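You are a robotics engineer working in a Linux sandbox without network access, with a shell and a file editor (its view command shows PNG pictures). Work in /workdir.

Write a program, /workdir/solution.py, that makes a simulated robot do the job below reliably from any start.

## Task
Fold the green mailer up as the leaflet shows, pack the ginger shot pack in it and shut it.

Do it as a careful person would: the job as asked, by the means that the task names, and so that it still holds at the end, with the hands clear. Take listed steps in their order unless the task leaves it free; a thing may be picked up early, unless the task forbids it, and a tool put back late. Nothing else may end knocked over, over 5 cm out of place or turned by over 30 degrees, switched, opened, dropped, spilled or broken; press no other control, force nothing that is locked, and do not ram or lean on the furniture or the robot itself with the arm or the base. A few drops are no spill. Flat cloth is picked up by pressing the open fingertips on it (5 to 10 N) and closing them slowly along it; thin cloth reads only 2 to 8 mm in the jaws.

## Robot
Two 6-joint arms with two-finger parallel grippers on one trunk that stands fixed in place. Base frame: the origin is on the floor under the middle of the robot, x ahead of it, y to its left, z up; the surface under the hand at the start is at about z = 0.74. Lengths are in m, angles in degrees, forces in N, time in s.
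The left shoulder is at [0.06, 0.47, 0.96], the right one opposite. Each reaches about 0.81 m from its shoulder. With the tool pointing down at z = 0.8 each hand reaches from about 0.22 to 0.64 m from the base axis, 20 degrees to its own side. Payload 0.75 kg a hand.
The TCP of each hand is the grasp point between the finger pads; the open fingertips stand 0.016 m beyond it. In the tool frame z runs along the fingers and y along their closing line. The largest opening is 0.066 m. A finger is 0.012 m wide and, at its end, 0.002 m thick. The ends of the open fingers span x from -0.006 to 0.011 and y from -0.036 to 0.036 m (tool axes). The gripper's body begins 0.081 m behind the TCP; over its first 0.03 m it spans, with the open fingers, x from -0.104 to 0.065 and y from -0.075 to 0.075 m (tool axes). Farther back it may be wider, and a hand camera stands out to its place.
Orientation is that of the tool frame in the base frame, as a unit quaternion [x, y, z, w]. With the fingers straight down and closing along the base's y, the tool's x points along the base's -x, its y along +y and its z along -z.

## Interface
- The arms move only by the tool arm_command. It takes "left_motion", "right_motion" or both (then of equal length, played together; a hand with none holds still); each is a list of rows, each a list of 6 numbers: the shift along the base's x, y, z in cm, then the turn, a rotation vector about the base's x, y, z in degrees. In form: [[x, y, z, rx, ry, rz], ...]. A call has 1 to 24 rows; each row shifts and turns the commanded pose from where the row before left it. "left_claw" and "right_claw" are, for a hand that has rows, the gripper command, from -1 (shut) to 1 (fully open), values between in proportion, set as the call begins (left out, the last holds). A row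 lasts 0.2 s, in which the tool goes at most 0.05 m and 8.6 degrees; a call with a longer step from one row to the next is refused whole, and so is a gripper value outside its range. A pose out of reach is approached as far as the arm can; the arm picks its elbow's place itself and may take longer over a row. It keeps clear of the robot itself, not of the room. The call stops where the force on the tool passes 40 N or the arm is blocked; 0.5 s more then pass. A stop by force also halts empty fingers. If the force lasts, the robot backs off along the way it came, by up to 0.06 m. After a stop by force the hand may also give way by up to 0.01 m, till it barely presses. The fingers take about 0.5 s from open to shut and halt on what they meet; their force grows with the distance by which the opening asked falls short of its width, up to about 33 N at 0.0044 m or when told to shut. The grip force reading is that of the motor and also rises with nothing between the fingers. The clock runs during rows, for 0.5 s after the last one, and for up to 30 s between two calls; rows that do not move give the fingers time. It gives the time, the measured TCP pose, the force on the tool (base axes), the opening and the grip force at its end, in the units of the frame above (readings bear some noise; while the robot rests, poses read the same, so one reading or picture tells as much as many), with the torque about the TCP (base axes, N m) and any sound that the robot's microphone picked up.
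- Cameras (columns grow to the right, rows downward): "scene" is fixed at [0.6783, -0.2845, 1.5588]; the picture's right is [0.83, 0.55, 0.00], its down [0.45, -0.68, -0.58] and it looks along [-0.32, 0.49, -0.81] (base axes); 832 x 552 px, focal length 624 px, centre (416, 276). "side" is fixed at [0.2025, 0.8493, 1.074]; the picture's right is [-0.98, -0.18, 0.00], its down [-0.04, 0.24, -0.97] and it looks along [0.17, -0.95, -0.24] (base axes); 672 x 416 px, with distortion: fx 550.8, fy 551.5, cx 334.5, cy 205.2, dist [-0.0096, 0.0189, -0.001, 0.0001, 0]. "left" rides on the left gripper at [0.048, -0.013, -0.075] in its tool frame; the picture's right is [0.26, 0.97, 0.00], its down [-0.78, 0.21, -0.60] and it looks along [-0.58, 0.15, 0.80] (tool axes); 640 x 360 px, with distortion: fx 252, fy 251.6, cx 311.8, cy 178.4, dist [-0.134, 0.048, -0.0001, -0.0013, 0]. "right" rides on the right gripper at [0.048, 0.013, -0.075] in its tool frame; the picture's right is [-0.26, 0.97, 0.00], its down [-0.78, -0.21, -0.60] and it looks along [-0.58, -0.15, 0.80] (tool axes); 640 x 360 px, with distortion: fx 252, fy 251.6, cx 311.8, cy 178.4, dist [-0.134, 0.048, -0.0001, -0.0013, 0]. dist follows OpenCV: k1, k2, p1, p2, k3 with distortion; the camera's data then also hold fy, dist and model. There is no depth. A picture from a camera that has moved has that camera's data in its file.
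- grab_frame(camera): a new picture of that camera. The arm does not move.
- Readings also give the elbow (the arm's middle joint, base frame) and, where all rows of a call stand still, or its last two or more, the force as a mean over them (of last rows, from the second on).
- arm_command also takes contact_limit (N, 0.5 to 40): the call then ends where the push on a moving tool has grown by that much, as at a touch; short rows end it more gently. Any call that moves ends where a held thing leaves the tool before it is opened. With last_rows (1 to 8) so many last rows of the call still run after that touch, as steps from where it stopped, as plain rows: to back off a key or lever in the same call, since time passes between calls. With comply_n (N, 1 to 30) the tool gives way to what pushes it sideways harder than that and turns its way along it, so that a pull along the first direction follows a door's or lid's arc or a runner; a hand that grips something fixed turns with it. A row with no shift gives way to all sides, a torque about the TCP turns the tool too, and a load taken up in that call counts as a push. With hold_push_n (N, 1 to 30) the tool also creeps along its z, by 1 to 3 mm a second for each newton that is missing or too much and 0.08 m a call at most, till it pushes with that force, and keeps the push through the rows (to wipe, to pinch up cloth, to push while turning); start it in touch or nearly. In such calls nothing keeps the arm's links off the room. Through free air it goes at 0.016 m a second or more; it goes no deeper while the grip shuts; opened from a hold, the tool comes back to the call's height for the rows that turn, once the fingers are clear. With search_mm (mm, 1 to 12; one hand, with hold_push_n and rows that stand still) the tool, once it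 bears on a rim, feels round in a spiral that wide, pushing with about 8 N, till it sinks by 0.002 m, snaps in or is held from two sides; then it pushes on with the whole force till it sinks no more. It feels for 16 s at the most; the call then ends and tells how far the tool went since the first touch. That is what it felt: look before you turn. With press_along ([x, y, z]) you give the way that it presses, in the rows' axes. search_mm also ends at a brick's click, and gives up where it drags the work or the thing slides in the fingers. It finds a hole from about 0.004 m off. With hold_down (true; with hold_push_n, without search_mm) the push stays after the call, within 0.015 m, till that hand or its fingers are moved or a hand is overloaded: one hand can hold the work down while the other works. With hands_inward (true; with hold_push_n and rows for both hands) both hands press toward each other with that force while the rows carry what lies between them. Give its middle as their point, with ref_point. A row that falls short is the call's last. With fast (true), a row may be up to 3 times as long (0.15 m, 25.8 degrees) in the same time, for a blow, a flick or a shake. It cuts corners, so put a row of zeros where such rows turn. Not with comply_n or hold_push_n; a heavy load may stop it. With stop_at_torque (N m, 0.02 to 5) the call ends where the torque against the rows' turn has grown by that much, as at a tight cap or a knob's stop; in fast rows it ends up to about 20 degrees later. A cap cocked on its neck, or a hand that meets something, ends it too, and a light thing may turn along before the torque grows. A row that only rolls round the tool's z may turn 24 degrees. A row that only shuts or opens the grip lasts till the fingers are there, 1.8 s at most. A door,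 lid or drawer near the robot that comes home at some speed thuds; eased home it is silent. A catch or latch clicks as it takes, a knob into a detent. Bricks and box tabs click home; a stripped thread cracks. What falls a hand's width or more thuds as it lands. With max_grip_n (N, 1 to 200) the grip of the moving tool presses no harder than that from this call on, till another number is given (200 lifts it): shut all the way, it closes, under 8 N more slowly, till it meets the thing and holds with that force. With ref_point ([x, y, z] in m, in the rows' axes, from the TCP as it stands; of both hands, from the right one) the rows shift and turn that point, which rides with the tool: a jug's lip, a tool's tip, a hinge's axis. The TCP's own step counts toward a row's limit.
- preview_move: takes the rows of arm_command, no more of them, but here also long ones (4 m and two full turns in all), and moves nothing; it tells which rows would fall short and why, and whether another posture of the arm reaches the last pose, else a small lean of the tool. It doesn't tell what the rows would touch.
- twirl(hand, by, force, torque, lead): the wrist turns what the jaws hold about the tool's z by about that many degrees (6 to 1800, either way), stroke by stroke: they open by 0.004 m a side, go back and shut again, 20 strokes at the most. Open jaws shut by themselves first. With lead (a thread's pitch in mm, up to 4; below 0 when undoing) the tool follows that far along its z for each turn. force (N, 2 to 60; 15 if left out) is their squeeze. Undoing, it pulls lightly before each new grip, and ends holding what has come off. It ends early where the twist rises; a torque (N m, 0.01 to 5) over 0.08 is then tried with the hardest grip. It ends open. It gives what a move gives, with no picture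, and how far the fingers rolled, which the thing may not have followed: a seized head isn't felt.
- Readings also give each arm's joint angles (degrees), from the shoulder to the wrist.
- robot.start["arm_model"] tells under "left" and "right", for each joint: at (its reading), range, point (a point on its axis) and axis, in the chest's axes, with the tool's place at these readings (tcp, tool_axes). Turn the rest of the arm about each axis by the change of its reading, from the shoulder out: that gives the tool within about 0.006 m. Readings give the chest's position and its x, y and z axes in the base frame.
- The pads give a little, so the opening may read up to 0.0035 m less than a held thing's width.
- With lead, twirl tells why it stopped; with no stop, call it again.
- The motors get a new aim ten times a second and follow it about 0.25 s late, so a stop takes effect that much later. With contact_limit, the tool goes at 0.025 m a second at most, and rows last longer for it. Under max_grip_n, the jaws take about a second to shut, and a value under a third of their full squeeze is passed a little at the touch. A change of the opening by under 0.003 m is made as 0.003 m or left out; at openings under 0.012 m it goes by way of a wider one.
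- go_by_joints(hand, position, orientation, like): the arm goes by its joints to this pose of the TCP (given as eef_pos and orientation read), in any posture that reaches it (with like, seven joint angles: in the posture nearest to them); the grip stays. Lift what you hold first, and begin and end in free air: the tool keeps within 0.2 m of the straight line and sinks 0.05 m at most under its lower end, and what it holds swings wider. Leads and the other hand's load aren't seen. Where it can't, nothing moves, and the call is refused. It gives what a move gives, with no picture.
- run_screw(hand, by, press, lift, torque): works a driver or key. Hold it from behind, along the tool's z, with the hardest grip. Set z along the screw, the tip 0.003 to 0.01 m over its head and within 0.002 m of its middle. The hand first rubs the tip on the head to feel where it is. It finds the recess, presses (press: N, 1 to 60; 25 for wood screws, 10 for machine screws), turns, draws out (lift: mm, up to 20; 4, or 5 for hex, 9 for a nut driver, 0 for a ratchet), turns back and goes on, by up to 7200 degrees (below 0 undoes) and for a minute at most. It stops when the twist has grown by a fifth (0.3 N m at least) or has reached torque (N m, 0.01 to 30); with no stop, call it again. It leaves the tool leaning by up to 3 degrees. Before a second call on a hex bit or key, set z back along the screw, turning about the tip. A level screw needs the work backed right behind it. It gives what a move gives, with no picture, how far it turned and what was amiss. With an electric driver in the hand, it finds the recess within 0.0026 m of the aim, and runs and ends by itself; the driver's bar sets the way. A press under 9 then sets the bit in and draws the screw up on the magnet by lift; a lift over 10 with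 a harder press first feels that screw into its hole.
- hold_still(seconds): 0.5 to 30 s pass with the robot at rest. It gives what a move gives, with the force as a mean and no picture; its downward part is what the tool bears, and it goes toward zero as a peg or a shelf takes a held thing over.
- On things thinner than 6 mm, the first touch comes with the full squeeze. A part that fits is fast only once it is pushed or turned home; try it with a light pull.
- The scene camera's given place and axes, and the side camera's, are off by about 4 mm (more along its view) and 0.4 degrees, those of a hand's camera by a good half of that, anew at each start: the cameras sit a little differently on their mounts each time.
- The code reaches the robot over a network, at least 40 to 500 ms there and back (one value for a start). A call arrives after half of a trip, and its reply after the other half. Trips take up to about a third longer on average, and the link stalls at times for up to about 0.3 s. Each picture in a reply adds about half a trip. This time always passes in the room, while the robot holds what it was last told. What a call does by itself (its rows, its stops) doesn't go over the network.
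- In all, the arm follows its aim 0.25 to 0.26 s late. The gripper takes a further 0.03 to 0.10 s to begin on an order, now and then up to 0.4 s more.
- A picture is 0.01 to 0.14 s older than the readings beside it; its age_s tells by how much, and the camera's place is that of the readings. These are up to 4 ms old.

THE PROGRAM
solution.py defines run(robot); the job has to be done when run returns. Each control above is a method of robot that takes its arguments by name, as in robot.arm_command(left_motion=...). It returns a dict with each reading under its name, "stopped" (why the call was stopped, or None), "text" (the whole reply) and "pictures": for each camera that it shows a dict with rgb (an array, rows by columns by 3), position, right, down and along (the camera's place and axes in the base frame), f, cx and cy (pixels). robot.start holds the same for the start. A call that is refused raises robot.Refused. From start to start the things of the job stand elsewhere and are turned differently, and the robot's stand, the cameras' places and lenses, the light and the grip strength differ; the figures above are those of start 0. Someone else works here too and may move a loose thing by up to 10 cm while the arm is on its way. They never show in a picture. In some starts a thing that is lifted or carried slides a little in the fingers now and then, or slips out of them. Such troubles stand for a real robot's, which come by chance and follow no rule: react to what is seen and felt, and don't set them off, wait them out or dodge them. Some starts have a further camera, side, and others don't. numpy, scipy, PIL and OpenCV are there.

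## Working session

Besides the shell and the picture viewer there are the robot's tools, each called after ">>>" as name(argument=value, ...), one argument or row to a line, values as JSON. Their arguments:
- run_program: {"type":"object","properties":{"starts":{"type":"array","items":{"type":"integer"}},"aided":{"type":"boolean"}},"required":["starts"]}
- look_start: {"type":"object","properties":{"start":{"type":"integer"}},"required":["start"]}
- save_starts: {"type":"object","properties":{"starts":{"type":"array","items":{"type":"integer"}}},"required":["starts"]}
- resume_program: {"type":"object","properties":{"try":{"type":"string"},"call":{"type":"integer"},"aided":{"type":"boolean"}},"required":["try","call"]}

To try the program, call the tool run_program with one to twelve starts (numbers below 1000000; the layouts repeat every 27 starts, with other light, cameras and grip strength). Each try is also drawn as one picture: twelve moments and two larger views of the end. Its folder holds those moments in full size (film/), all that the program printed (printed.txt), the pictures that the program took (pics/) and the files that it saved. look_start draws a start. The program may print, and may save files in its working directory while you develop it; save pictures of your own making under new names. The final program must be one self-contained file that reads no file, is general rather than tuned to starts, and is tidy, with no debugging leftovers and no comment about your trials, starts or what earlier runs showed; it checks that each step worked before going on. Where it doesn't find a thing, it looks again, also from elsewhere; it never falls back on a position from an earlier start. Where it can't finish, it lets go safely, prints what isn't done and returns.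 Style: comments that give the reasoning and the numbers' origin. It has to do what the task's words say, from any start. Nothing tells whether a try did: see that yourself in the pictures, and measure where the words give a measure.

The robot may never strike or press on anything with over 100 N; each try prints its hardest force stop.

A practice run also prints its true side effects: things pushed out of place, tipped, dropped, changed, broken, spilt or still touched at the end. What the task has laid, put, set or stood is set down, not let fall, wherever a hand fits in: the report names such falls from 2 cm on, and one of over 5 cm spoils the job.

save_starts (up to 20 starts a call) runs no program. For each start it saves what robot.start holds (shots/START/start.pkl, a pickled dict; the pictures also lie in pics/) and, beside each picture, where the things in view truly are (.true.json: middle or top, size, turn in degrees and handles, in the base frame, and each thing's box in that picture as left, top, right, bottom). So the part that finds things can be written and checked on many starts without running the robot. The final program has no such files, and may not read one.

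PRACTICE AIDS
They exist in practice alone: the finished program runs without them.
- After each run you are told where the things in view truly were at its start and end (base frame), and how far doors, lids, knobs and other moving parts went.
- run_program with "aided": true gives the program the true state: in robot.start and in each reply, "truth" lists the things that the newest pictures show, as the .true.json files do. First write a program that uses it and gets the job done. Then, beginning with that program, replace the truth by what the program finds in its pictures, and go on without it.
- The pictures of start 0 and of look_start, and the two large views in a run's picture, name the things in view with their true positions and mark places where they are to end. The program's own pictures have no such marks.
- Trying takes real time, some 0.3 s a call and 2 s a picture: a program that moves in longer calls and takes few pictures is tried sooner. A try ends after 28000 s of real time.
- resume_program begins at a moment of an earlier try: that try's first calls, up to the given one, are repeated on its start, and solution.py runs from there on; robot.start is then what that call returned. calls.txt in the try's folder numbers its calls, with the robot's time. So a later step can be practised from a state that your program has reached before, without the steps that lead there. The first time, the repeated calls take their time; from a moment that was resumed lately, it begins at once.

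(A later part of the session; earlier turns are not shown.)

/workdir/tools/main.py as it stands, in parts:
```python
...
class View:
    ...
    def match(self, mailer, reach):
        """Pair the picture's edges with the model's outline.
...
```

```bash
cd /workdir; cat tools/dev.py; cat tools/lk.py; cat src/p2_arm*
```

```text
"""development harness round main.py: logs, truth, dry runs, saved states"""
import sys,pickle,time,inspect,copy,traceback,os
sys.path.insert(0,'/workdir/tools')
import main as M
from main import *
np.set_printoptions(precision=1,suppress=True,linewidth=200)
TN={'front':'front wall','back':'back wall','lid':'lid','tuck':'tuck flap'}
for w in SIDE: TN.update({w+' back ear':w+' back ear',w+' front ear':w+' front ear',w+' outer':w+' outer wall',w+' top':w+' wall top',w+' inner':w+' inner wall',w+' wing':w+' lid wing'})
SH=lambda k:k.replace('left ','L').replace('right ','R').replace('back ear','be').replace('front ear','fe')
g=lambda v:','.join(f'{x:.0f}' for x in v);f1=lambda v:','.join(f'{x:.1f}' for x in v)
def true_state(things,old):
    """best fit of the model to the truth's pivots and centres"""
    T={t['name']:t for t in things or []};m=Mailer(old.state)
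    for k,v in TN.items():
        if 'green mailer '+v in T: m[k]=T['green mailer '+v]['now']
    t=T.get('green mailer')
    if t is None: return m,T
    m.state[:3]=t['centre'][0]*1000,t['centre'][1]*1000,wrap(t['yaw']+90)
    a=[(0,0)];b=[m.state[:2].copy()];R,tt=m.at((0,0,0)).frames()
    for k,v in TN.items():
        x=T.get('green mailer '+v)
        if x and 'pivot' in x:
            P=PANELS[k];pv=vec(*P.pivot,1.45)
            if 'ear' in k or 'wing' in k: continue
            i=INDEX[k];a.append((R[i]@pv+tt[i])[:2]);b.append(np.array(x['pivot'][:2])*1000)
    a=np.array(a,float);b=np.array(b)
    if len(a)>3 and t.get('tilt',0)<2:
        a0=a-a.mean(0);b0=b-b.mean(0);th=deg(np.arctan2((a0[:,0]*b0[:,1]-a0[:,1]*b0[:,0]).sum(),(a0*b0).sum()));m.state[:3]=*(b.mean(0)-yaw(th)[:2,:2]@a.mean(0)),th
    return m,T
class Dev(M.Job):
    truth=None;snap=();n=0;verbose=1;stage='';off=np.zeros(3)
    def __init__(s,robot):
        super().__init__(robot);s.open(robot);s.true=Mailer()
    def open(s,robot):
        s.__dict__.setdefault('locked',set());s.__dict__.setdefault('packed',False);s.__dict__.setdefault('last_moved',RIGHT)
        for a in s.arms.values(): a.__dict__.setdefault('trail',[]);a.__dict__.setdefault('claw',FULL if a.opening>60 else a.opening if a.opening>8 else 0)
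        s.robot=robot;s.log=open('log.txt','w');s.rec=[];s.seen={};s.t0=time.time();s.T={};s.clock=0
    def __getstate__(s): return {k:v for k,v in s.__dict__.items() if k not in('robot','log','rec','views')}
    def p(s,*a): print(*a,file=s.log,flush=True)
    def tag(s):
        st=[(x.function,x.lineno) for x in inspect.stack(0) if x.filename.endswith('main.py') and x.function not in('move','move_together','play','swing','grip','lean','<lambda>','to','look','call','sweep','hover')]
        return f'{st[0][0]}:{st[0][1]}' if st else ''
    def call(s,name,**k):
        r=super().call(name,**k);s.n+=1;s.clock=r.get('clock',s.clock)
        if name!='grab_frame': s.last=r
        if r.get('truth'):
            s.true,T=true_state(r['truth'],s.true);s.T.update(T)
        if name=='grab_frame': s.pic=r['pictures'][k['camera']]
        if r.get('heard'): s.p('  HEARD',s.n,r['heard'])
        if r.get('stopped'): s.p('  STOP',s.n,s.tag(),r['stopped'])
        for key,v in r.items():
            if any(w in key for w in('reach','clear','short')): s.p('  NOTE',s.n,key,v)
        return r
    def play(s,paths,*a,**k):
        try: super().play(paths,*a,**k)
        finally: s.report(paths)
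    def report(s,paths):
        for c in s.snap: cv2.imwrite(f'snap_{s.n:03d}_{c}.png',s.robot.grab_frame(camera=c)['pictures'][c]['rgb'][...,::-1])
        if s.verbose<1: return
        an={k:s.true[k] for k in TN};ch={k:v for k,v in an.items() if abs(v-s.seen.get(k,0))>2};s.seen.update(ch);out=[];big=False
        for h in paths:
            a=s.arms[h];e=(a.true(a.q)[0]-a.true(a.goal)[0])@s.mailer.axes*[1,SIDE[h],1];big|=norm(e)>5
            out.append(f'{h[0]}({g(s.where(h))}) e({g(e)}) w{a.opening:.0f}/{s.last[h+"_grasp_force"]:.0f}')
        d=s.diff();big|=norm(d-s.seen.get('d',0))>2;s.seen['d']=d
        t=s.T.get('ginger shot pack');pk=[]
        if t:
            c=np.array(t['centre'])*1000;now=np.r_[c,t['yaw'],t['tilt']]
            if np.abs(now-s.seen.get('pack',now)).max()>1.5:
                big=True;p,R=s.arms[RIGHT].true(s.arms[RIGHT].q);c=c+vec(*s.off[:2],0);hand=(c-p-R@TIP)@R
                pk=[f"pack({g((c-s.true.centre-vec(*s.off[:2],0))@s.true.axes)},{wrap(t['yaw']-s.true['base']-90,180):.0f},t{t['tilt']:.0f})"+(f' inhand({g(hand)})' if norm(hand)<60 else '')]
            if pk or 'pack' not in s.seen: s.seen['pack']=now
        s.p(' ' if ch or big else '.',s.n,s.tag(),*out,'|',g(d),*[f'{SH(k)}={v:.0f}' for k,v in ch.items()],*pk)
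    def diff(s): d=s.true.pose-s.mailer.pose+s.off;return np.r_[(vec(*d[:2],0)@s.mailer.axes)[:2],wrap(d[2])]
    def picture(s,name):
        v=super().picture(name);v.pic=s.pic;v.placed=(v.position,v.axes);v.fingers=s.arms[name].fingers() if name in SIDE else ();return v
    def look(s,*a,**k):
        before=(Mailer(s.mailer.state),s.spread.copy());t0=time.time()
        try: super().look(*a,**k)
        finally:
            s.rec.append(dict(n=s.n,tag=s.tag(),stage=s.stage,before=before[0].state,spread=before[1],k=k,after=s.mailer.state.copy(),true=s.true.state.copy(),off=s.off,pack=s.T.get('ginger shot pack'),
                views=[dict(name=v.name,pic=v.pic,q=v.q,placed=v.placed,slack=v.slack,fingers=v.fingers) for v in s.views]))
            for v in s.views: del v.pic
            bad=[f'{SH(k)}={s.mailer[k]:.0f}/{s.true[k]:.0f}' for k in TN if (abs(s.mailer[k]-s.true[k])>2.5 and s.T) or before[1][INDEX[k]-1]>5]
            s.p('L',s.n,s.tag(),g(s.mailer.pose),'err',f1(s.diff()) if s.T else '',f'doubt {doubt(s.views,s.mailer):.3f}',*bad)
            pickle.dump(s,open(f'state_c{s.n}.pkl','wb'))
    def calibrate(s,leans):
        super().calibrate(leans);c=s.calibration
        s.off=c.blanks[-1]-s.true.pose if s.T else s.off
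        s.p('CAL',len(c.samples),f'misfit {np.sqrt((c.misfits(c.values())**2).mean()):.2f} off',f1(s.off),*[f'\n   {h} {f1(deg(a.calibration[:6]))} m {f1(a.calibration[6:9])} b {f1(a.calibration[12:15])}' for h,a in s.arms.items()])
        for x in c.samples:
            for k in('card','wood','yellow','pack','edges','normals','pic'): x.view.__dict__.pop(k,None) if x.view not in s.views else 0
    def packerr(s):
        t=s.T.get('ginger shot pack');return f1(np.r_[s.pack[:2]-np.array(t['centre'][:2])*1000-s.off[:2],wrap(s.pack[2]-t['yaw'],180)]) if t else ''
    def find_pack(s): super().find_pack();s.p('PACK',g(s.pack),'err',s.packerr())
    def take_pack(s): R,b=super().take_pack();s.p('TOOK',g(s.pack),'err',s.packerr(),f'w {s.arms[RIGHT].opening:.1f} lean {deg(np.arccos(-R[2,2])):.0f} beyond {b:.1f}');return R,b
    def parking_place(s,*a):
        r=super().parking_place(*a)
        if r is not None: s.p('PARK',r)
        return r
    def back_off(s): s.p('TROUBLE',s.n,repr(sys.exc_info()[1]));super().back_off()
    def mark(s,name):
        s.p(f'== {name} call {s.n} clock {s.clock:.0f} real {time.time()-s.t0:.0f}');pickle.dump(s,open(f'state_{name}.pkl','wb'))
    def finish(s): pickle.dump(s.rec,open('rec.pkl','wb'));s.p(f'== end call {s.n} clock {s.clock:.0f} real {time.time()-s.t0:.0f}')
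def run_dev(robot,first=-1,last=99,state=None,extra=None):
    if state:
        j=pickle.load(open(state,'rb'));j.open(robot);j.views=[]
    else: j=Dev(robot)
    try:
        if state: j.look(shift=8)
        if first<0: j.get_ready()
        for i,st in enumerate(j.stages()):
            if first<=i<=last: j.stage=st[0];j.mark(i);j.attempt(st)
        j.mark('end')
        if extra: extra(j)
    except Exception: j.p(traceback.format_exc()[-700:])
    finally: j.finish()

def run_exp(robot,state,fn,fix=None):
    """resume from a pickled state, then run fn(job)"""
    j=pickle.load(open(state,'rb'));j.open(robot);j.views=[]
    for k,v in vars(Dev).items(): pass
    if fix:
        r=[r for r in pickle.load(open(os.path.dirname(state)+'/rec.pkl','rb')) if r['n']==fix][0];j.mailer=Mailer(r['after']);j.n=fix
        for a in j.arms.values(): a.read(robot.start);a.restart()
    try: fn(j)
    except Exception: j.p(traceback.format_exc()[-700:])
    finally: j.finish()

def run_any(robot,states,fn):
    """pick the state that matches this resumed moment"""
    def dist(p):
        j=pickle.load(open(p,'rb'));d=0
        for a in j.arms.values(): q=a.q.copy();a.read(robot.start);d+=norm(q-a.q)
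        return d
    run_exp(robot,min(states,key=dist),fn)
"""lk.py run call [call..] : the look's pictures with the fitted (cyan) model; wrong pixels red"""
import sys,glob,pickle;sys.path.insert(0,'/workdir/tools')
from dev import *
import vis
def load(run): return pickle.load(open(sorted(glob.glob('/workdir/runs/'+run+'*'))[-1]+'/rec.pkl','rb'))
def views(r):
    V=[]
    for x in r['views']:
        v=View(x['name'],x['pic'],x['q'],x.get('fingers',()));v.position,v.axes=x['placed'];v.slack=x['slack'];v.pic=x['pic'];V.append(v)
    return V
def tile(v,m,edges=False):
    im=vis.overlay(vis.undist(v,v.pic),v,m,edges=edges);im[(v.cover(m.faces(v.position))>0)&(v.card<0)]=(0,0,255)
    return vis.crop(im,v,m.centre+UP*50,460,400,1.0) if v.name=='scene' else cv2.resize(im[30:-30,30:-30],(648,400),interpolation=cv2.INTER_AREA)
if __name__=='__main__':
    rec=load(sys.argv[1]);rows=[]
    for n in map(int,sys.argv[2:]):
        r=[r for r in rec if r['n']==n][0];V=views(r);m=Mailer(r['after']);fit(V,m,np.full(19,1e-3),reaches=(2,1,.5))
        print(n,[(v.name,g(v.votes(m))) for v in V]);rows.append(vis.label(np.hstack([tile(v,m) for v in V]),n))
    vis.sheet(rows,1)
# ---------------------------------------------------------------- the arms

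# The gripper in tool axes: the middle of the shut fingertips' end, and how fast a finger
# thickens behind it (24 degrees).
TIP = vec(3, 0, 16)
TAPER = 0.44
FULL = 66
# The corners of its body's underside: the rail of the jaws, the camera before it, the motor behind it.
BODY = np.array([(x, y, z) for xs, half, z in (((-40, -5, 30), 77, -68), ((63,), 25, -72), ((-115, -80), 25, -95))
                 for x in xs for y in np.linspace(-half, half, 5)])


def tip_corners(opening=0, finger=0):
    """The corners of the fingertips' ends: of both fingers, or of the one on the +y or -y side."""
    half = opening / 2
    ys = (finger * half, finger * (half + 2.5)) if finger else (-half - 2.5, half + 2.5)
    return np.array([[x, y, 16] for x in (-1.5, 7.5) for y in ys])


def leading(R, direction, corners):
    """The corner, or the middle of the corners, that leads in a direction."""
    ahead = corners @ R.T @ direction
    return corners[ahead > ahead.max() - 0.3].mean(0)


class Arm:
    """An arm's kinematics, where its hand truly is, and what to command to get it there.

    Two errors are kept apart. The hand is not where the motors read it: calibration holds
    offsets of the joints, of the camera on its mount and of the arm's base. And the readings
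    trail the command by sag and friction: a Kalman filter learns that from every free move.
    """

    JOINTS = [0, 1, 3, 4, 5, 6]                       # the third of the seven readings is fixed
    STIFFNESS = vec(160, 290, 290, 90, 140, 40) * 1e3   # N mm per radian, measured by pressing
    GEAR_LOSS = vec(0.2, 0.65, 0.25, 0.2, 0.2, 0.2)     # friction as a share of a joint's load
    MASSES = vec(0, 0.8, 0.35, 0.4, 0.15, 0.65)
    BASE_PIVOT = vec(350, 0, 800)
    # How large calibration's parts may be: joints, mount (shift, turn), base (shift, turn).
    SPREAD = np.repeat([0.05, 0.05, 3, 0.005, 10, 0.02], 3)

    def __init__(self, start, hand):
        model = start["arm_model"][hand]
        chest, axes = np.array(start["chest position"]), np.array(start["chest axes"]).T
        self.hand = hand
        self.q0 = rad(np.array(model["at"])[self.JOINTS])
        self.limits = rad(np.array(model["range"])[self.JOINTS])
        self.points = (np.array(model["point"])[self.JOINTS] @ axes.T + chest) * 1000
        self.axes = np.array(model["axis"])[self.JOINTS] @ axes.T
        self.axes /= norm(self.axes, axis=1)[:, None]
        self.p0 = (axes @ model["tcp"] + chest) * 1000
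        self.R0 = nearest_rotation(axes @ np.array(model["tool_axes"]).T)
        self.calibration = np.zeros(18)
        self.claw = FULL        # the opening last asked for
        self.trail = []         # the postures and openings since the hand was last clear of the work
        # Filter state: where the robot's commanded pose lies from our running sum of the rows (6),
        # and for each joint its sag per N m, its friction band and a slowly drifting rest.
        self.x = np.r_[np.zeros(6), rad([0, .2, .1, .9, .6, .6]), rad([.12, .27, .2, .12, .2, .2]), np.zeros(6)]
        self.P = np.diag(np.r_[np.zeros(6), rad([.001, .05, .15, .5, .5, .5]),
                               rad([.03, .15, .1, .05, .08, .08]), rad([.05] * 6)] ** 2)
        self.read(start)
        self.restart()

    def chain(self, q):
        """The TCP's position and axes, and a point on each joint's axis with that axis."""
        R, t = np.eye(3), np.zeros(3)
        points, axes = np.empty((6, 3)), np.empty((6, 3))
        for i in range(6):
            points[i], axes[i] = R @ self.points[i] + t, R @ self.axes[i]
            R = R @ expm(self.axes[i] * (q[i] - self.q0[i]))
            t = points[i] - R @ self.points[i]
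        return R @ self.p0 + t, R @ self.R0, points, axes

    def fk(self, q):
        return self.chain(q)[:2]

    def jacobian(self, q):
        p, R, points, axes = self.chain(q)
        return p, R, np.vstack([np.cross(axes, p - points).T, axes.T])

    def true(self, q, calibration=None):
        c = self.calibration if calibration is None else calibration
        p, R = self.fk(q + c[:6])
        base = expm(c[15:])
        return base @ (p - self.BASE_PIVOT) + self.BASE_PIVOT + c[12:15], base @ R

    def camera(self, q, position, axes, calibration=None):
        """Where the hand's camera truly is, from where the robot gives it."""
        c = self.calibration if calibration is None else calibration
        (p0, R0), (p, R) = self.fk(q), self.true(q, c)
        return p + R @ (R0.T @ (position - p0) + c[6:9]), R @ expm(c[9:12]) @ R0.T @ axes

    def fingers(self):
        """The corners of each finger as the motors read it, from three sections traced in its camera."""
        p, R = self.fk(self.q)
        corners = np.array([(x, y, z) for z, xs, thick in ((17, (-3, 9), 4), (-38, (-25, 23), 29), (-56, (-45, 16), 34))
                            for x in xs for y in (self.opening / 2 - 1.5, self.opening / 2 + thick)])
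        return [corners * (1, side, 1) @ R.T + p for side in (-1, 1)]

    def solve(self, p, R, seed):
        """The readings, near the seed, at which the hand truly has this pose."""
        c = self.calibration
        base = expm(c[15:])
        p, R = base.T @ (p - c[12:15] - self.BASE_PIVOT) + self.BASE_PIVOT, base.T @ R
        q, weight = seed + c[:6], np.repeat([1, 300], 3)
        for _ in range(30):
            p1, R1, J = self.jacobian(q)
            error, J = np.r_[p - p1, logm(R @ R1.T)] * weight, J * weight[:, None]
            if np.abs(error).max() < 0.01:
                break
            step = np.linalg.solve(J.T @ J + 10 * np.eye(6), J.T @ error)
            q = q + step * min(1, 0.4 / np.abs(step).max())
        if np.abs(error).max() > 1:
            raise OutOfReach(f"the {self.hand} arm does not reach {p.round()}")
        return q - c[:6]

    def check(self, q):
        """The posture within the joints' ranges. 12 degrees of roll may be missing: that hardly shifts the tips."""
        inside = np.clip(q, self.limits[:, 0] + 0.04, self.limits[:, 1] - 0.04)
        if (np.abs(inside - q) > (0, 0, 0, 0, 0, rad(12))).any():
            raise OutOfReach(f"the {self.hand} arm would run into a joint's stop")
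        return inside

    def stretch(self, q):
        points = self.chain(q)[2]
        return norm(points[4] - points[1])

    def posture(self, p, R):
        """The usual posture for a pose, whatever the arm's is now; the roll is put into its range."""
        turn = np.arctan2(*(p - self.points[0])[1::-1]) - np.arctan2(*(self.p0 - self.points[0])[1::-1])
        q = self.q0 + np.r_[turn * self.axes[0, 2], np.zeros(5)]
        R0 = self.true(q)[1]
        lean = np.cross(R0[:, 2], R[:, 2])
        lean *= np.arctan2(norm(lean), R0[:, 2] @ R[:, 2]) / max(norm(lean), 1e-9)
        q = self.solve(p, expm(lean) @ R0, q)
        q[5] += logm(R @ self.true(q)[1].T) @ self.chain(q)[3][5]
        q = self.solve(p, R, q)
        q[5] = wrap(q[5], 2 * np.pi)
        return self.check(q)

    def read(self, reply):
        """Joint readings come in tenths of a degree, so the TCP's finer reading is merged in."""
        q = rad(np.array(reply[self.hand + "_joint angles"])[self.JOINTS])
        p, R, J = self.jacobian(q)
        weight = np.repeat([10, 1000], 3)
        error = np.r_[np.array(reply[self.hand + "_eef_pos"]) * 1000 - p,
                      logm(from_quaternion(reply[self.hand + "_orientation"]) @ R.T)] * weight
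        J = J * weight[:, None]
        self.q = q + np.linalg.solve(J.T @ J + np.eye(6) * 1500 ** 2, J.T @ error)
        self.opening = reply[self.hand + "_width"] * 1000

    def gravity(self, q):
        """The weight's torque on each joint in N m, from rough masses."""
        p, R, points, axes = self.chain(q)
        centres = np.array([points[0], *(points[1:5] + points[2:]) / 2, p + R @ vec(-10, 0, -110)])
        moment = (np.cumsum((self.MASSES[:, None] * centres)[::-1], 0)[::-1]
                  - np.cumsum(self.MASSES[::-1])[::-1, None] * points)
        return -0.0098 * (moment[:, 1] * axes[:, 0] - moment[:, 0] * axes[:, 1])

    def band(self, q, push=0):
        """How far each joint stays behind its command by friction."""
        return self.x[12:18] + self.GEAR_LOSS * np.abs(self.gravity(q) * 1000 / self.STIFFNESS - push)

    def restart(self):
        """Take the readings as the goal: at the start, and after the robot has stopped a call."""
        self.goal, self.force, self.command = self.q.copy(), np.zeros(3), self.fk(self.q)
        self.sense = np.zeros(6)
        _, R, J = self.jacobian(self.q)
        J[3:] = R.T @ J[3:]
        self.x[:6] = -J @ (self.x[6:12] * self.gravity(self.q) + self.x[18:])
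        self.P[:6] = self.P[:, :6] = 0
        self.P[:6, :6] = J @ np.diag(self.band(self.q) ** 2) @ J.T + np.diag(np.repeat([3, 0.01], 3) ** 2)

    def give(self, q, force):
        """The joints are springs, so a force is asked for by aiming this far beyond a posture."""
        return self.jacobian(q)[2][:3].T @ force / self.STIFFNESS

    def astray(self):
        """How far the hand is from its goal, or from where its push has taken it if that met nothing."""
        give = self.give(self.goal, self.force)
        return min(norm(self.true(self.q)[0] - self.true(self.goal + give * share)[0]) for share in (0, 0.5, 1, 1.5))

    def row(self, q, force):
        """The row that takes the arm on to q, where it is to push with this force."""
        self.sense = np.clip(self.sense + (q - self.goal) / rad(0.12), -1, 1)
        self.goal, self.force = q, force
        push = self.give(q, force)
        p, R = self.fk(q - self.x[6:12] * self.gravity(q) - self.x[18:] + self.sense * self.band(q, push) + push)
        (p0, R0), self.command = self.command, (p - self.x[:3], R @ expm(-self.x[3:6]))
        return np.r_[(self.command[0] - p0) / 10, deg(logm(self.command[1] @ R0.T))]

    def learn(self, travel):
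        """Update the filter with where a move through free air has ended."""
        _, R, J = self.jacobian(self.goal)
        J[3:] = R.T @ J[3:]
        H = np.hstack([np.linalg.inv(J), np.diag(self.gravity(self.goal)), -np.diag(self.sense), np.eye(6)])
        self.P[18:, 18:] += np.eye(6) * (rad(0.03) ** 2 + min(travel, 0.6) * rad(0.25) ** 2)
        noise = np.diag((rad(0.05) + self.band(self.goal) * (2.06 - 2 * np.abs(self.sense))) ** 2)
        gain = self.P @ H.T @ np.linalg.inv(H @ self.P @ H.T + noise)
        self.x = self.x + gain @ (self.q - self.goal)
        self.P = self.P - gain @ H @ self.P
```

```bash
cd /workdir; cat > /tmp/t.py <<'E'
import sys,cv2,numpy as np
d=sys.argv[1]; names=sys.argv[2:]
ims=[cv2.resize(cv2.imread(f'{d}/pics/{n}.png'),(640,360) if 'scene' not in n else (543,360)) for n in names]
ims=[np.pad(i,((0,0),(0,640-i.shape[1]),(0,0))) for i in ims]
if len(ims)%2: ims.append(ims[0]*0)
cv2.imwrite('/workdir/view/a.png',np.vstack([np.hstack(ims[i:i+2]) for i in range(0,len(ims),2)]))
E
cp /tmp/t.py tools/pp.py; python3 tools/pp.py runs/077_start172 004_scene 009_left 014_left 026_right 028_right 036_right
```

```text
(no output)
```

View /workdir/view/a.png

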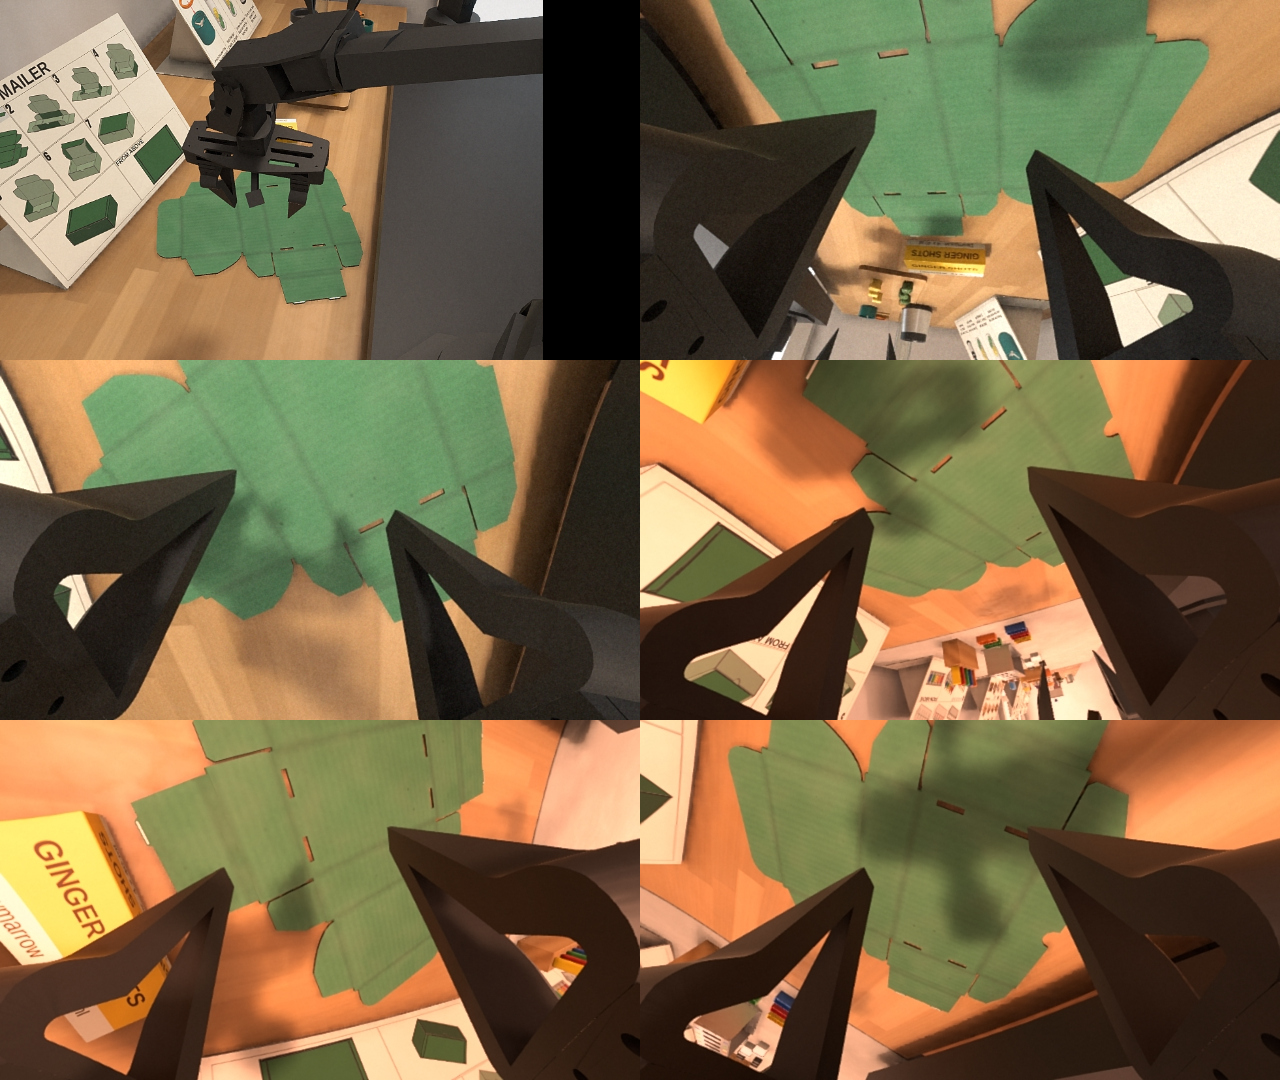

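```bash
cd /workdir; sed -n 430,447p runs/077_start166/log.txt | cut -c1-200; python3 - <<'E'
import os,re
f=sorted(x for x in os.listdir('runs/077_start166/pics') if x.endswith('png') and re.match(r'\d+_',x))
f=sorted(f,key=lambda x:int(x.split('_')[0]))
print([x for x in f if 640<int(x.split('_')[0])<720])
E
ls shots | wc -l; ls shots | head -50 | tr '\n' ' '
```

```text
  571 press_side:1582 l(-2,83,51) e(-2,-0,-1) w0/14 | 0,2,0 Ltop=95 Linner=86
. 572 press_side:1584 l(-0,83,75) e(-0,0,-0) w0/15 | 0,3,0
. 573 release_front:1407 r(-52,40,14) e(-0,0,-2) w2/20 | 0,4,1
. 574 release_front:1408 r(-52,39,14) e(0,-1,-2) w40/0 | 0,4,1
. 575 lift_off:1303 r(-61,60,87) e(-1,0,-4) w40/0 | 0,4,1
. 576 leave:868 l(-10,206,134) e(1,1,-1) w0/15 r(-11,205,137) e(-1,-0,2) w40/0 | -0,4,1
. 577 leave:869 l(-12,205,136) e(-1,0,1) w66/0 r(-9,205,135) e(0,-0,0) w66/0 | -0,4,1
L 580 stand_by:1843 356,2,0 err 0.0,0.4,0.2 doubt 0.009 Ltop=90/95 Linner=89/84
== 8 call 580 clock 1065 real 1411
PACK 583,-300,-56 err 16.6,-34.3,-82.5
  581 enter:864 r(-12,204,135) e(-1,-1,0) w66/0 | 0,0,0
. 582 enter:865 r(203,277,90) e(-3,3,0) w66/0 | -0,0,0
. 584 take_pack:1061 r(208,273,129) e(3,-1,-1) w66/0 | 0,0,0
. 585 leave:868 r(-9,205,136) e(2,0,1) w66/0 | 0,0,0
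. 586 leave:869 r(-12,204,134) e(-1,-0,-1) w66/0 | 0,0,0
L 589 take_pack:1063 356,2,0 err 0.1,0.1,0.1 doubt 0.011 Ltop=90/95 Linner=89/84
PACK 590,-296,-58 err 24.3,-30.4,-85.5
. 590 enter:864 r(-12,205,135) e(-1,0,0) w66/0 | 0,0,0
['642_left.png', '643_right.png', '644_scene.png', '647_right.png', '651_left.png', '652_right.png', '653_scene.png', '655_right.png', '656_scene.png', '661_right.png', '666_left.png', '667_right.png', '668_scene.png', '675_left.png', '676_right.png', '677_scene.png', '680_right.png', '684_left.png', '685_right.png', '686_scene.png', '689_right.png', '693_left.png', '694_right.png', '695_scene.png', '698_right.png', '702_left.png', '703_right.png', '704_scene.png', '706_right.png', '707_scene.png', '711_right.png', '715_left.png', '716_right.png', '717_scene.png']
29
0 1 10 11 12 13 14 15 16 17 18 19 2 20 21 22 23 24 25 26 27 28 3 4 5 6 7 8 9 
```

```bash
cd /workdir; python3 tools/pp.py runs/077_start166 642_left 643_right 644_scene 647_right
```

```text
(no output)
```

View /workdir/view/a.png

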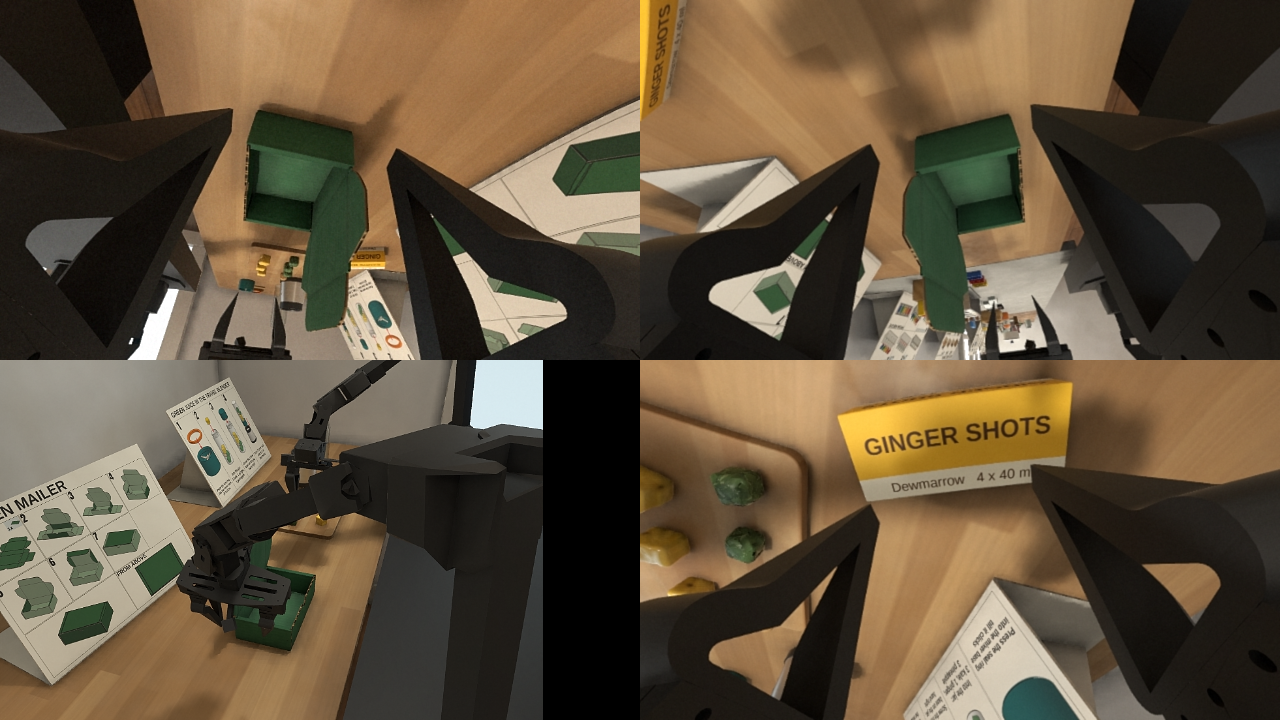

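>>> save_starts(
  starts=[200,201,202,203,204,205,206,207,208,209,210,211,212,213,214,215,216,217,218,219],
)

```text
shots/200: start.pkl, pics/000_scene.true.json, pics/000_right.true.json, pics/000_left.true.json, pics/000_side.true.json
shots/201: start.pkl, pics/000_scene.true.json, pics/000_right.true.json, pics/000_left.true.json, pics/000_side.true.json
shots/202: start.pkl, pics/000_scene.true.json, pics/000_right.true.json, pics/000_left.true.json, pics/000_side.true.json
shots/203: start.pkl, pics/000_scene.true.json, pics/000_right.true.json, pics/000_left.true.json, pics/000_side.true.json
shots/204: start.pkl, pics/000_scene.true.json, pics/000_right.true.json, pics/000_left.true.json, pics/000_side.true.json
shots/205: start.pkl, pics/000_scene.true.json, pics/000_right.true.json, pics/000_left.true.json, pics/000_side.true.json
shots/206: start.pkl, pics/000_scene.true.json, pics/000_right.true.json, pics/000_left.true.json, pics/000_side.true.json
shots/207: start.pkl, pics/000_scene.true.json, pics/000_right.true.json, pics/000_left.true.json, pics/000_side.true.json
shots/208: start.pkl, pics/000_scene.true.json, pics/000_right.true.json, pics/000_left.true.json, pics/000_side.true.json
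shots/209: start.pkl, pics/000_scene.true.json, pics/000_right.true.json, pics/000_left.true.json, pics/000_side.true.json
shots/210: start.pkl, pics/000_scene.true.json, pics/000_right.true.json, pics/000_left.true.json, pics/000_side.true.json
shots/211: start.pkl, pics/000_scene.true.json, pics/000_right.true.json, pics/000_left.true.json, pics/000_side.true.json
shots/212: start.pkl, pics/000_scene.true.json, pics/000_right.true.json, pics/000_left.true.json, pics/000_side.true.json
shots/213: start.pkl, pics/000_scene.true.json, pics/000_right.true.json, pics/000_left.true.json, pics/000_side.true.json
shots/214: start.pkl, pics/000_scene.true.json, pics/000_right.true.json, pics/000_left.true.json, pics/000_side.true.json
shots/215: start.pkl, pics/000_scene.true.json, pics/000_right.true.json, pics/000_left.true.json, pics/000_side.true.json
shots/216: start.pkl, pics/000_scene.true.json, pics/000_right.true.json, pics/000_left.true.json, pics/000_side.true.json
shots/217: start.pkl, pics/000_scene.true.json, pics/000_right.true.json, pics/000_left.true.json, pics/000_side.true.json
shots/218: start.pkl, pics/000_scene.true.json, pics/000_right.true.json, pics/000_left.true.json, pics/000_side.true.json
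shots/219: start.pkl, pics/000_scene.true.json, pics/000_right.true.json, pics/000_left.true.json, pics/000_side.true.json
```

```bash
cd /workdir; cat src/p7_job*; ls shots/200; df -h /workdir | tail -1
```

```text
# ---------------------------------------------------------------- the job

# A stage: what it is called, the mailer's place for it, the step, whether it is done, and the folds it changes.
Stage = namedtuple("Stage", "what place step done folds")


class Job(Folder):
    """Runs the folds in the leaflet's order, each until it is seen to be done."""

    def back_off(self):
        """Take both hands out the way they went in, the last to move first; a carried pack goes back to its place."""
        for hand in sorted(SIDE, key=lambda hand: hand != self.last_moved):
            arm = self.arms[hand]
            trail, arm.trail = arm.trail, []
            if trail:
                # The last move may have been stopped or blocked on its way.
                postures, opening = trail[-1]
                trail[-1] = postures[:1 + np.argmin(norm(np.array(postures) - arm.q, axis=1))], opening
            for postures, opening in trail[::-1]:
                with suppress(Trouble):
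                    if opening > arm.claw:
                        self.grip(hand, opening)
                    self.play({hand: [(q, NO_FORCE) for q in postures[::-1]]}, still=0, touching=True)
            with suppress(Trouble):
                self.grip(hand, max(arm.claw, min(arm.opening + 10, FULL)), max_grip_n=200)
                # From above the lid, the way out stays above it.
                _, y, z = self.where(hand)
                up = max((205 if z > 160 else 90) - z, 0)
                self.move(hand, self.now(hand, UP * up), self.now(hand, (0, max(190 - y, 0), up)))

    def stand_by(self):
        """Both hands go to their posts and look; if the mailer is not seen, they look again from higher up."""
        self.leave(LEFT, RIGHT)
        try:
            self.look(shift=8)
        except Trouble:
            self.move_together({hand: [self.now(hand, (-30, 20, 70))] for hand in SIDE})
            self.look(shift=12)
            self.leave(LEFT, RIGHT)

    def bring(self, place):
        """Put the pack out of the way, and the mailer at a working place unless it is near enough."""
        for _ in range(7):
            if not self.packed:
                self.find_pack()
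            aside = None if self.pack_in_box() else self.parking_place()
            if aside is not None:
                self.park_pack(aside)
            elif norm(self.mailer.pose[:2] - place[:2]) < 14 and abs(self.mailer["base"] - place[2]) < 6.5:
                return
            elif self.mailer["lid"] > 20:       # it hides the front wall, by which the mailer is carried
                return
            elif self.mailer["front"] < 60:
                self.drag_blank(place)
            else:
                self.carry(place)
                self.stand_by()
        raise Trouble("the mailer could not be slid to its place")

    def attempt(self, stage, tries=4):
        for _ in range(tries):
            if stage.done():
                return
            try:
                if stage.place is not None:
                    self.bring(stage.place)
                stage.step()
            except Trouble as trouble:
                print(f"While {stage.what}: {trouble}.")
                self.back_off()
                for name in stage.folds:
                    self.expect(name, self.mailer[name], 20)
            self.stand_by()
        if not stage.done():
            raise Trouble(f"{stage.what} did not succeed")

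    def stages(self):
        def fold(what, place, step, least, *folds):
            return Stage(what, place, step, lambda: min(self.mailer[name] for name in folds) >= least, folds)

        def ears(hand):
            return fold(f"folding the {hand} ears", FOR_SIDES, lambda: self.fold_ears(hand), 60,
                        hand + " front ear", hand + " back ear")

        def side(hand, place):
            return Stage(f"locking the {hand} side wall", place, lambda: self.fold_side(hand), lambda: hand in self.locked,
                         (hand + " outer", hand + " top"))

        return [
            Stage("laying the blank out", self.for_walls, lambda: self.calibrate(SECOND_SURVEY),
                  lambda: len(self.calibration.blanks) > 1, ()),
            fold("folding the front wall", self.for_walls, self.fold_front, 72, "front"),
            fold("raising the back wall", self.for_walls, self.start_back, 25, "back"),
            fold("folding the back wall", self.for_walls, self.fold_back, 74, "back"),
            ears(LEFT),
            ears(RIGHT),
            side(RIGHT, FOR_SIDES),
            side(LEFT, FOR_LID),
            Stage("putting the pack in", FOR_LID, self.put_pack_in, lambda: self.packed, ()),
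            fold("folding the left wing", FOR_LID, self.fold_left_wing, 85, "left wing"),
            fold("folding the right wing and the tuck flap", FOR_LID, self.fold_right_wing, 45, "tuck", "right wing"),
            fold("shutting the lid", FOR_LID, self.shut_lid, 70, "lid"),
            fold("pressing the lid home", None, self.press_lid_again, 86, "lid"),
        ]


def run(robot):
    job = Job(robot)
    try:
        job.get_ready()
        for stage in job.stages():
            job.attempt(stage)
        print("The mailer is folded, packed and shut.")
    except (Trouble, robot.Refused) as trouble:
        job.back_off()
        left = [stage.what for stage in job.stages() if not stage.done()]
        print(f"Stopped: {trouble}. Not done: {', '.join(left)}.")
pics
start.pkl
/dev/vda        252G   19G   63G  23% /
```

>>> save_starts(
  starts=[220,221,222,223,224,225,226,227,228,229,230,231,232,233,234,235,236,237,238,239],
)

```text
shots/220: start.pkl, pics/000_scene.true.json, pics/000_right.true.json, pics/000_left.true.json, pics/000_side.true.json
shots/221: start.pkl, pics/000_scene.true.json, pics/000_right.true.json, pics/000_left.true.json, pics/000_side.true.json
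shots/222: start.pkl, pics/000_scene.true.json, pics/000_right.true.json, pics/000_left.true.json, pics/000_side.true.json
shots/223: start.pkl, pics/000_scene.true.json, pics/000_right.true.json, pics/000_left.true.json, pics/000_side.true.json
shots/224: start.pkl, pics/000_scene.true.json, pics/000_right.true.json, pics/000_left.true.json, pics/000_side.true.json
shots/225: start.pkl, pics/000_scene.true.json, pics/000_right.true.json, pics/000_left.true.json, pics/000_side.true.json
shots/226: start.pkl, pics/000_scene.true.json, pics/000_right.true.json, pics/000_left.true.json, pics/000_side.true.json
shots/227: start.pkl, pics/000_scene.true.json, pics/000_right.true.json, pics/000_left.true.json, pics/000_side.true.json
shots/228: start.pkl, pics/000_scene.true.json, pics/000_right.true.json, pics/000_left.true.json, pics/000_side.true.json
shots/229: start.pkl, pics/000_scene.true.json, pics/000_right.true.json, pics/000_left.true.json, pics/000_side.true.json
shots/230: start.pkl, pics/000_scene.true.json, pics/000_right.true.json, pics/000_left.true.json, pics/000_side.true.json
shots/231: start.pkl, pics/000_scene.true.json, pics/000_right.true.json, pics/000_left.true.json, pics/000_side.true.json
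shots/232: start.pkl, pics/000_scene.true.json, pics/000_right.true.json, pics/000_left.true.json, pics/000_side.true.json
shots/233: start.pkl, pics/000_scene.true.json, pics/000_right.true.json, pics/000_left.true.json, pics/000_side.true.json
shots/234: start.pkl, pics/000_scene.true.json, pics/000_right.true.json, pics/000_left.true.json, pics/000_side.true.json
shots/235: start.pkl, pics/000_scene.true.json, pics/000_right.true.json, pics/000_left.true.json, pics/000_side.true.json
shots/236: start.pkl, pics/000_scene.true.json, pics/000_right.true.json, pics/000_left.true.json, pics/000_side.true.json
shots/237: start.pkl, pics/000_scene.true.json, pics/000_right.true.json, pics/000_left.true.json, pics/000_side.true.json
shots/238: start.pkl, pics/000_scene.true.json, pics/000_right.true.json, pics/000_left.true.json, pics/000_side.true.json
shots/239: start.pkl, pics/000_scene.true.json, pics/000_right.true.json, pics/000_left.true.json, pics/000_side.true.json
```

>>> save_starts(
  starts=[240,241,242,243,244,245,246,247,248,249,250,251,252,253,254,255,256,257,258,259],
)

```text
shots/240: start.pkl, pics/000_scene.true.json, pics/000_right.true.json, pics/000_left.true.json, pics/000_side.true.json
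shots/241: start.pkl, pics/000_scene.true.json, pics/000_right.true.json, pics/000_left.true.json, pics/000_side.true.json
shots/242: start.pkl, pics/000_scene.true.json, pics/000_right.true.json, pics/000_left.true.json, pics/000_side.true.json
shots/243: start.pkl, pics/000_scene.true.json, pics/000_right.true.json, pics/000_left.true.json, pics/000_side.true.json
shots/244: start.pkl, pics/000_scene.true.json, pics/000_right.true.json, pics/000_left.true.json, pics/000_side.true.json
shots/245: start.pkl, pics/000_scene.true.json, pics/000_right.true.json, pics/000_left.true.json, pics/000_side.true.json
shots/246: start.pkl, pics/000_scene.true.json, pics/000_right.true.json, pics/000_left.true.json, pics/000_side.true.json
shots/247: start.pkl, pics/000_scene.true.json, pics/000_right.true.json, pics/000_left.true.json, pics/000_side.true.json
shots/248: start.pkl, pics/000_scene.true.json, pics/000_right.true.json, pics/000_left.true.json, pics/000_side.true.json
shots/249: start.pkl, pics/000_scene.true.json, pics/000_right.true.json, pics/000_left.true.json, pics/000_side.true.json
shots/250: start.pkl, pics/000_scene.true.json, pics/000_right.true.json, pics/000_left.true.json, pics/000_side.true.json
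shots/251: start.pkl, pics/000_scene.true.json, pics/000_right.true.json, pics/000_left.true.json, pics/000_side.true.json
shots/252: start.pkl, pics/000_scene.true.json, pics/000_right.true.json, pics/000_left.true.json, pics/000_side.true.json
shots/253: start.pkl, pics/000_scene.true.json, pics/000_right.true.json, pics/000_left.true.json, pics/000_side.true.json
shots/254: start.pkl, pics/000_scene.true.json, pics/000_right.true.json, pics/000_left.true.json, pics/000_side.true.json
shots/255: start.pkl, pics/000_scene.true.json, pics/000_right.true.json, pics/000_left.true.json, pics/000_side.true.json
shots/256: start.pkl, pics/000_scene.true.json, pics/000_right.true.json, pics/000_left.true.json, pics/000_side.true.json
shots/257: start.pkl, pics/000_scene.true.json, pics/000_right.true.json, pics/000_left.true.json, pics/000_side.true.json
shots/258: start.pkl, pics/000_scene.true.json, pics/000_right.true.json, pics/000_left.true.json, pics/000_side.true.json
shots/259: start.pkl, pics/000_scene.true.json, pics/000_right.true.json, pics/000_left.true.json, pics/000_side.true.json
```

>>> save_starts(
  starts=[260,261,262,263,264,265,266,267,268,269,270,271,272,273,274,275,276,277,278,279],
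)

```text
shots/260: start.pkl, pics/000_scene.true.json, pics/000_right.true.json, pics/000_left.true.json, pics/000_side.true.json
shots/261: start.pkl, pics/000_scene.true.json, pics/000_right.true.json, pics/000_left.true.json, pics/000_side.true.json
shots/262: start.pkl, pics/000_scene.true.json, pics/000_right.true.json, pics/000_left.true.json, pics/000_side.true.json
shots/263: start.pkl, pics/000_scene.true.json, pics/000_right.true.json, pics/000_left.true.json, pics/000_side.true.json
shots/264: start.pkl, pics/000_scene.true.json, pics/000_right.true.json, pics/000_left.true.json, pics/000_side.true.json
shots/265: start.pkl, pics/000_scene.true.json, pics/000_right.true.json, pics/000_left.true.json, pics/000_side.true.json
shots/266: start.pkl, pics/000_scene.true.json, pics/000_right.true.json, pics/000_left.true.json, pics/000_side.true.json
shots/267: start.pkl, pics/000_scene.true.json, pics/000_right.true.json, pics/000_left.true.json, pics/000_side.true.json
shots/268: start.pkl, pics/000_scene.true.json, pics/000_right.true.json, pics/000_left.true.json, pics/000_side.true.json
shots/269: start.pkl, pics/000_scene.true.json, pics/000_right.true.json, pics/000_left.true.json, pics/000_side.true.json
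shots/270: start.pkl, pics/000_scene.true.json, pics/000_right.true.json, pics/000_left.true.json, pics/000_side.true.json
shots/271: start.pkl, pics/000_scene.true.json, pics/000_right.true.json, pics/000_left.true.json, pics/000_side.true.json
shots/272: start.pkl, pics/000_scene.true.json, pics/000_right.true.json, pics/000_left.true.json, pics/000_side.true.json
shots/273: start.pkl, pics/000_scene.true.json, pics/000_right.true.json, pics/000_left.true.json, pics/000_side.true.json
shots/274: start.pkl, pics/000_scene.true.json, pics/000_right.true.json, pics/000_left.true.json, pics/000_side.true.json
shots/275: start.pkl, pics/000_scene.true.json, pics/000_right.true.json, pics/000_left.true.json, pics/000_side.true.json
shots/276: start.pkl, pics/000_scene.true.json, pics/000_right.true.json, pics/000_left.true.json, pics/000_side.true.json
shots/277: start.pkl, pics/000_scene.true.json, pics/000_right.true.json, pics/000_left.true.json, pics/000_side.true.json
shots/278: start.pkl, pics/000_scene.true.json, pics/000_right.true.json, pics/000_left.true.json, pics/000_side.true.json
shots/279: start.pkl, pics/000_scene.true.json, pics/000_right.true.json, pics/000_left.true.json, pics/000_side.true.json
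```

```bash
cd /workdir; cat shots/200/pics/000_right.true.json | head -c 1500; cat shots/200/pics/000_right.json; ls shots/200/pics; cat tools/vis.py
```

```text
{"time_s": 0.0, "things": [{"name": "green mailer", "centre": [0.383, 0.127, 0.741], "size": [0.176, 0.105, 0.003], "yaw": -67.0, "tilt": 0, "foot_top_z": [0.74, 0.743]}, {"name": "ginger shot pack", "centre": [0.661, -0.173, 0.758], "size": [0.125, 0.054, 0.036], "yaw": 0.0, "tilt": 0, "foot_top_z": [0.74, 0.776]}, {"name": "green mailer inside", "top": [0.387, 0.128, 0.743], "size": [0.132, 0.078], "yaw": -67.0}, {"name": "small mixer base", "centre": [0.375, -0.675, 0.758], "size": [0.06, 0.06, 0.036], "yaw": -90.0, "tilt": 0, "foot_top_z": [0.74, 0.776], "box": [292, 50, 351, 113]}, {"name": "drying rest", "centre": [0.415, -0.79, 0.747], "size": [0.08, 0.072, 0.015], "yaw": -90.0, "tilt": 0, "foot_top_z": [0.74, 0.755], "box": [198, 97, 278, 162]}, {"name": "travel blender motor", "centre": [0.535, -0.54, 0.791], "size": [0.096, 0.096, 0.102], "yaw": -90.0, "tilt": 0, "foot_top_z": [0.74, 0.842], "box": [403, 159, 446, 236]}, {"name": "green mailer left back ear", "centre": [0.41, 0.255, 0.741], "handles": [[0.399, 0.27, 0.741]], "moves": "turns", "axis": [0.92, 0.39, 0.0], "pivot": [0.421, 0.235, 0.741], "now": 0.0, "shut_open": [90.0, 0.0]}, {"name": "green mailer left outer wall", "centre": [0.339, 0.23, 0.741], "moves": "turns", "axis": [0.92, 0.39, 0.0], "pivot": [0.348, 0.208, 0.741], "now": -0.0, "shut_open": [90.0, 0.0]}, {"name": "green mailer left wall top", "centre": [0.328, 0.255, 0.741], "moves": "turns", "axis": [0.92, 0.39, 0.0], "pivot": [0.329, 0.252, 0.{"position": [0.3065, -0.6737, 1.043], "right": [0.2565, 0.9665, 0.0126], "down": [0.7926, -0.2178, 0.5695], "along": [0.5532, -0.1361,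 -0.8219], "f": 252.0, "cx": 311.8, "cy": 178.4, "fy": 251.6, "dist": [-0.134, 0.048, -0.0001, -0.0013, 0], "model": "radial", "age_s": 0.111}000_left.json
000_left.png
000_left.true.json
000_right.json
000_right.png
000_right.true.json
000_scene.json
000_scene.png
000_scene.true.json
000_side.json
000_side.png
000_side.true.json
import cv2,numpy as np
import main as M
def classes(v):
    im=np.zeros((*v.card.shape,3),np.uint8);im[v.card<0]=255;im[v.wood]=(60,90,130);im[v.card>0]=(0,160,0);im[v.yellow]=(0,220,220);return im
def undist(v,pic):
    c=v.centre-v.BORDER;K=np.array([[v.f,0,c[0]],[0,pic.get('fy',v.f),c[1]],[0,0,1]]);K2=np.array([[v.f,0,v.centre[0]],[0,v.f,v.centre[1]],[0,0,1]])
    m=cv2.initUndistortRectifyMap(K,np.array(pic.get('dist',np.zeros(5)),float),None,K2,tuple(v.size.tolist()),cv2.CV_32FC1)
    return np.clip(255*(cv2.remap(pic['rgb'],*m,cv2.INTER_LINEAR)[...,::-1]/255.)**.75,0,255).astype(np.uint8).copy()
def overlay(im,v,m,col=(255,255,0),edges=True):
    for f in m.faces(v.position):
        p,d=v.project(f)
        for a,b,ok in zip(p,np.roll(p,-1,0),np.minimum(d,np.roll(d,-1))>15):
            if ok: cv2.line(im,tuple((a*8).astype(int).tolist()),tuple((b*8).astype(int).tolist()),col,1,cv2.LINE_AA,3)
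    if edges:
        for e in v.edges.round().astype(int): cv2.circle(im,tuple(e.tolist()),0,(0,0,255),-1)
    return im
def packline(im,v,pose,col=(255,0,255)):
    cs=cv2.findContours(M.pack_cover(v,pose).astype(np.uint8),cv2.RETR_LIST,cv2.CHAIN_APPROX_NONE)[0];cv2.drawContours(im,cs,-1,col,1);return im
def crop(im,v,P,w,h,pxmm):
    (u,t),z=v.project(P);k=z/v.f*pxmm;return cv2.warpAffine(im,np.array([[k,0,w/2-u*k],[0,k,h/2-t*k]]),(w,h),flags=cv2.INTER_LINEAR).copy()
def sheet(T,cols,path='/workdir/view/a.png'):
    h=max(t.shape[0] for t in T);w=max(t.shape[1] for t in T);T=[cv2.copyMakeBorder(t,0,h-t.shape[0],0,w-t.shape[1],0) for t in T]
    while len(T)%cols:T.append(T[0]*0)
    cv2.imwrite(path,np.vstack([np.hstack(T[i:i+cols]) for i in range(0,len(T),cols)]))
def label(im,s): cv2.putText(im,str(s),(3,14),0,.5,(0,255,255));return im
```

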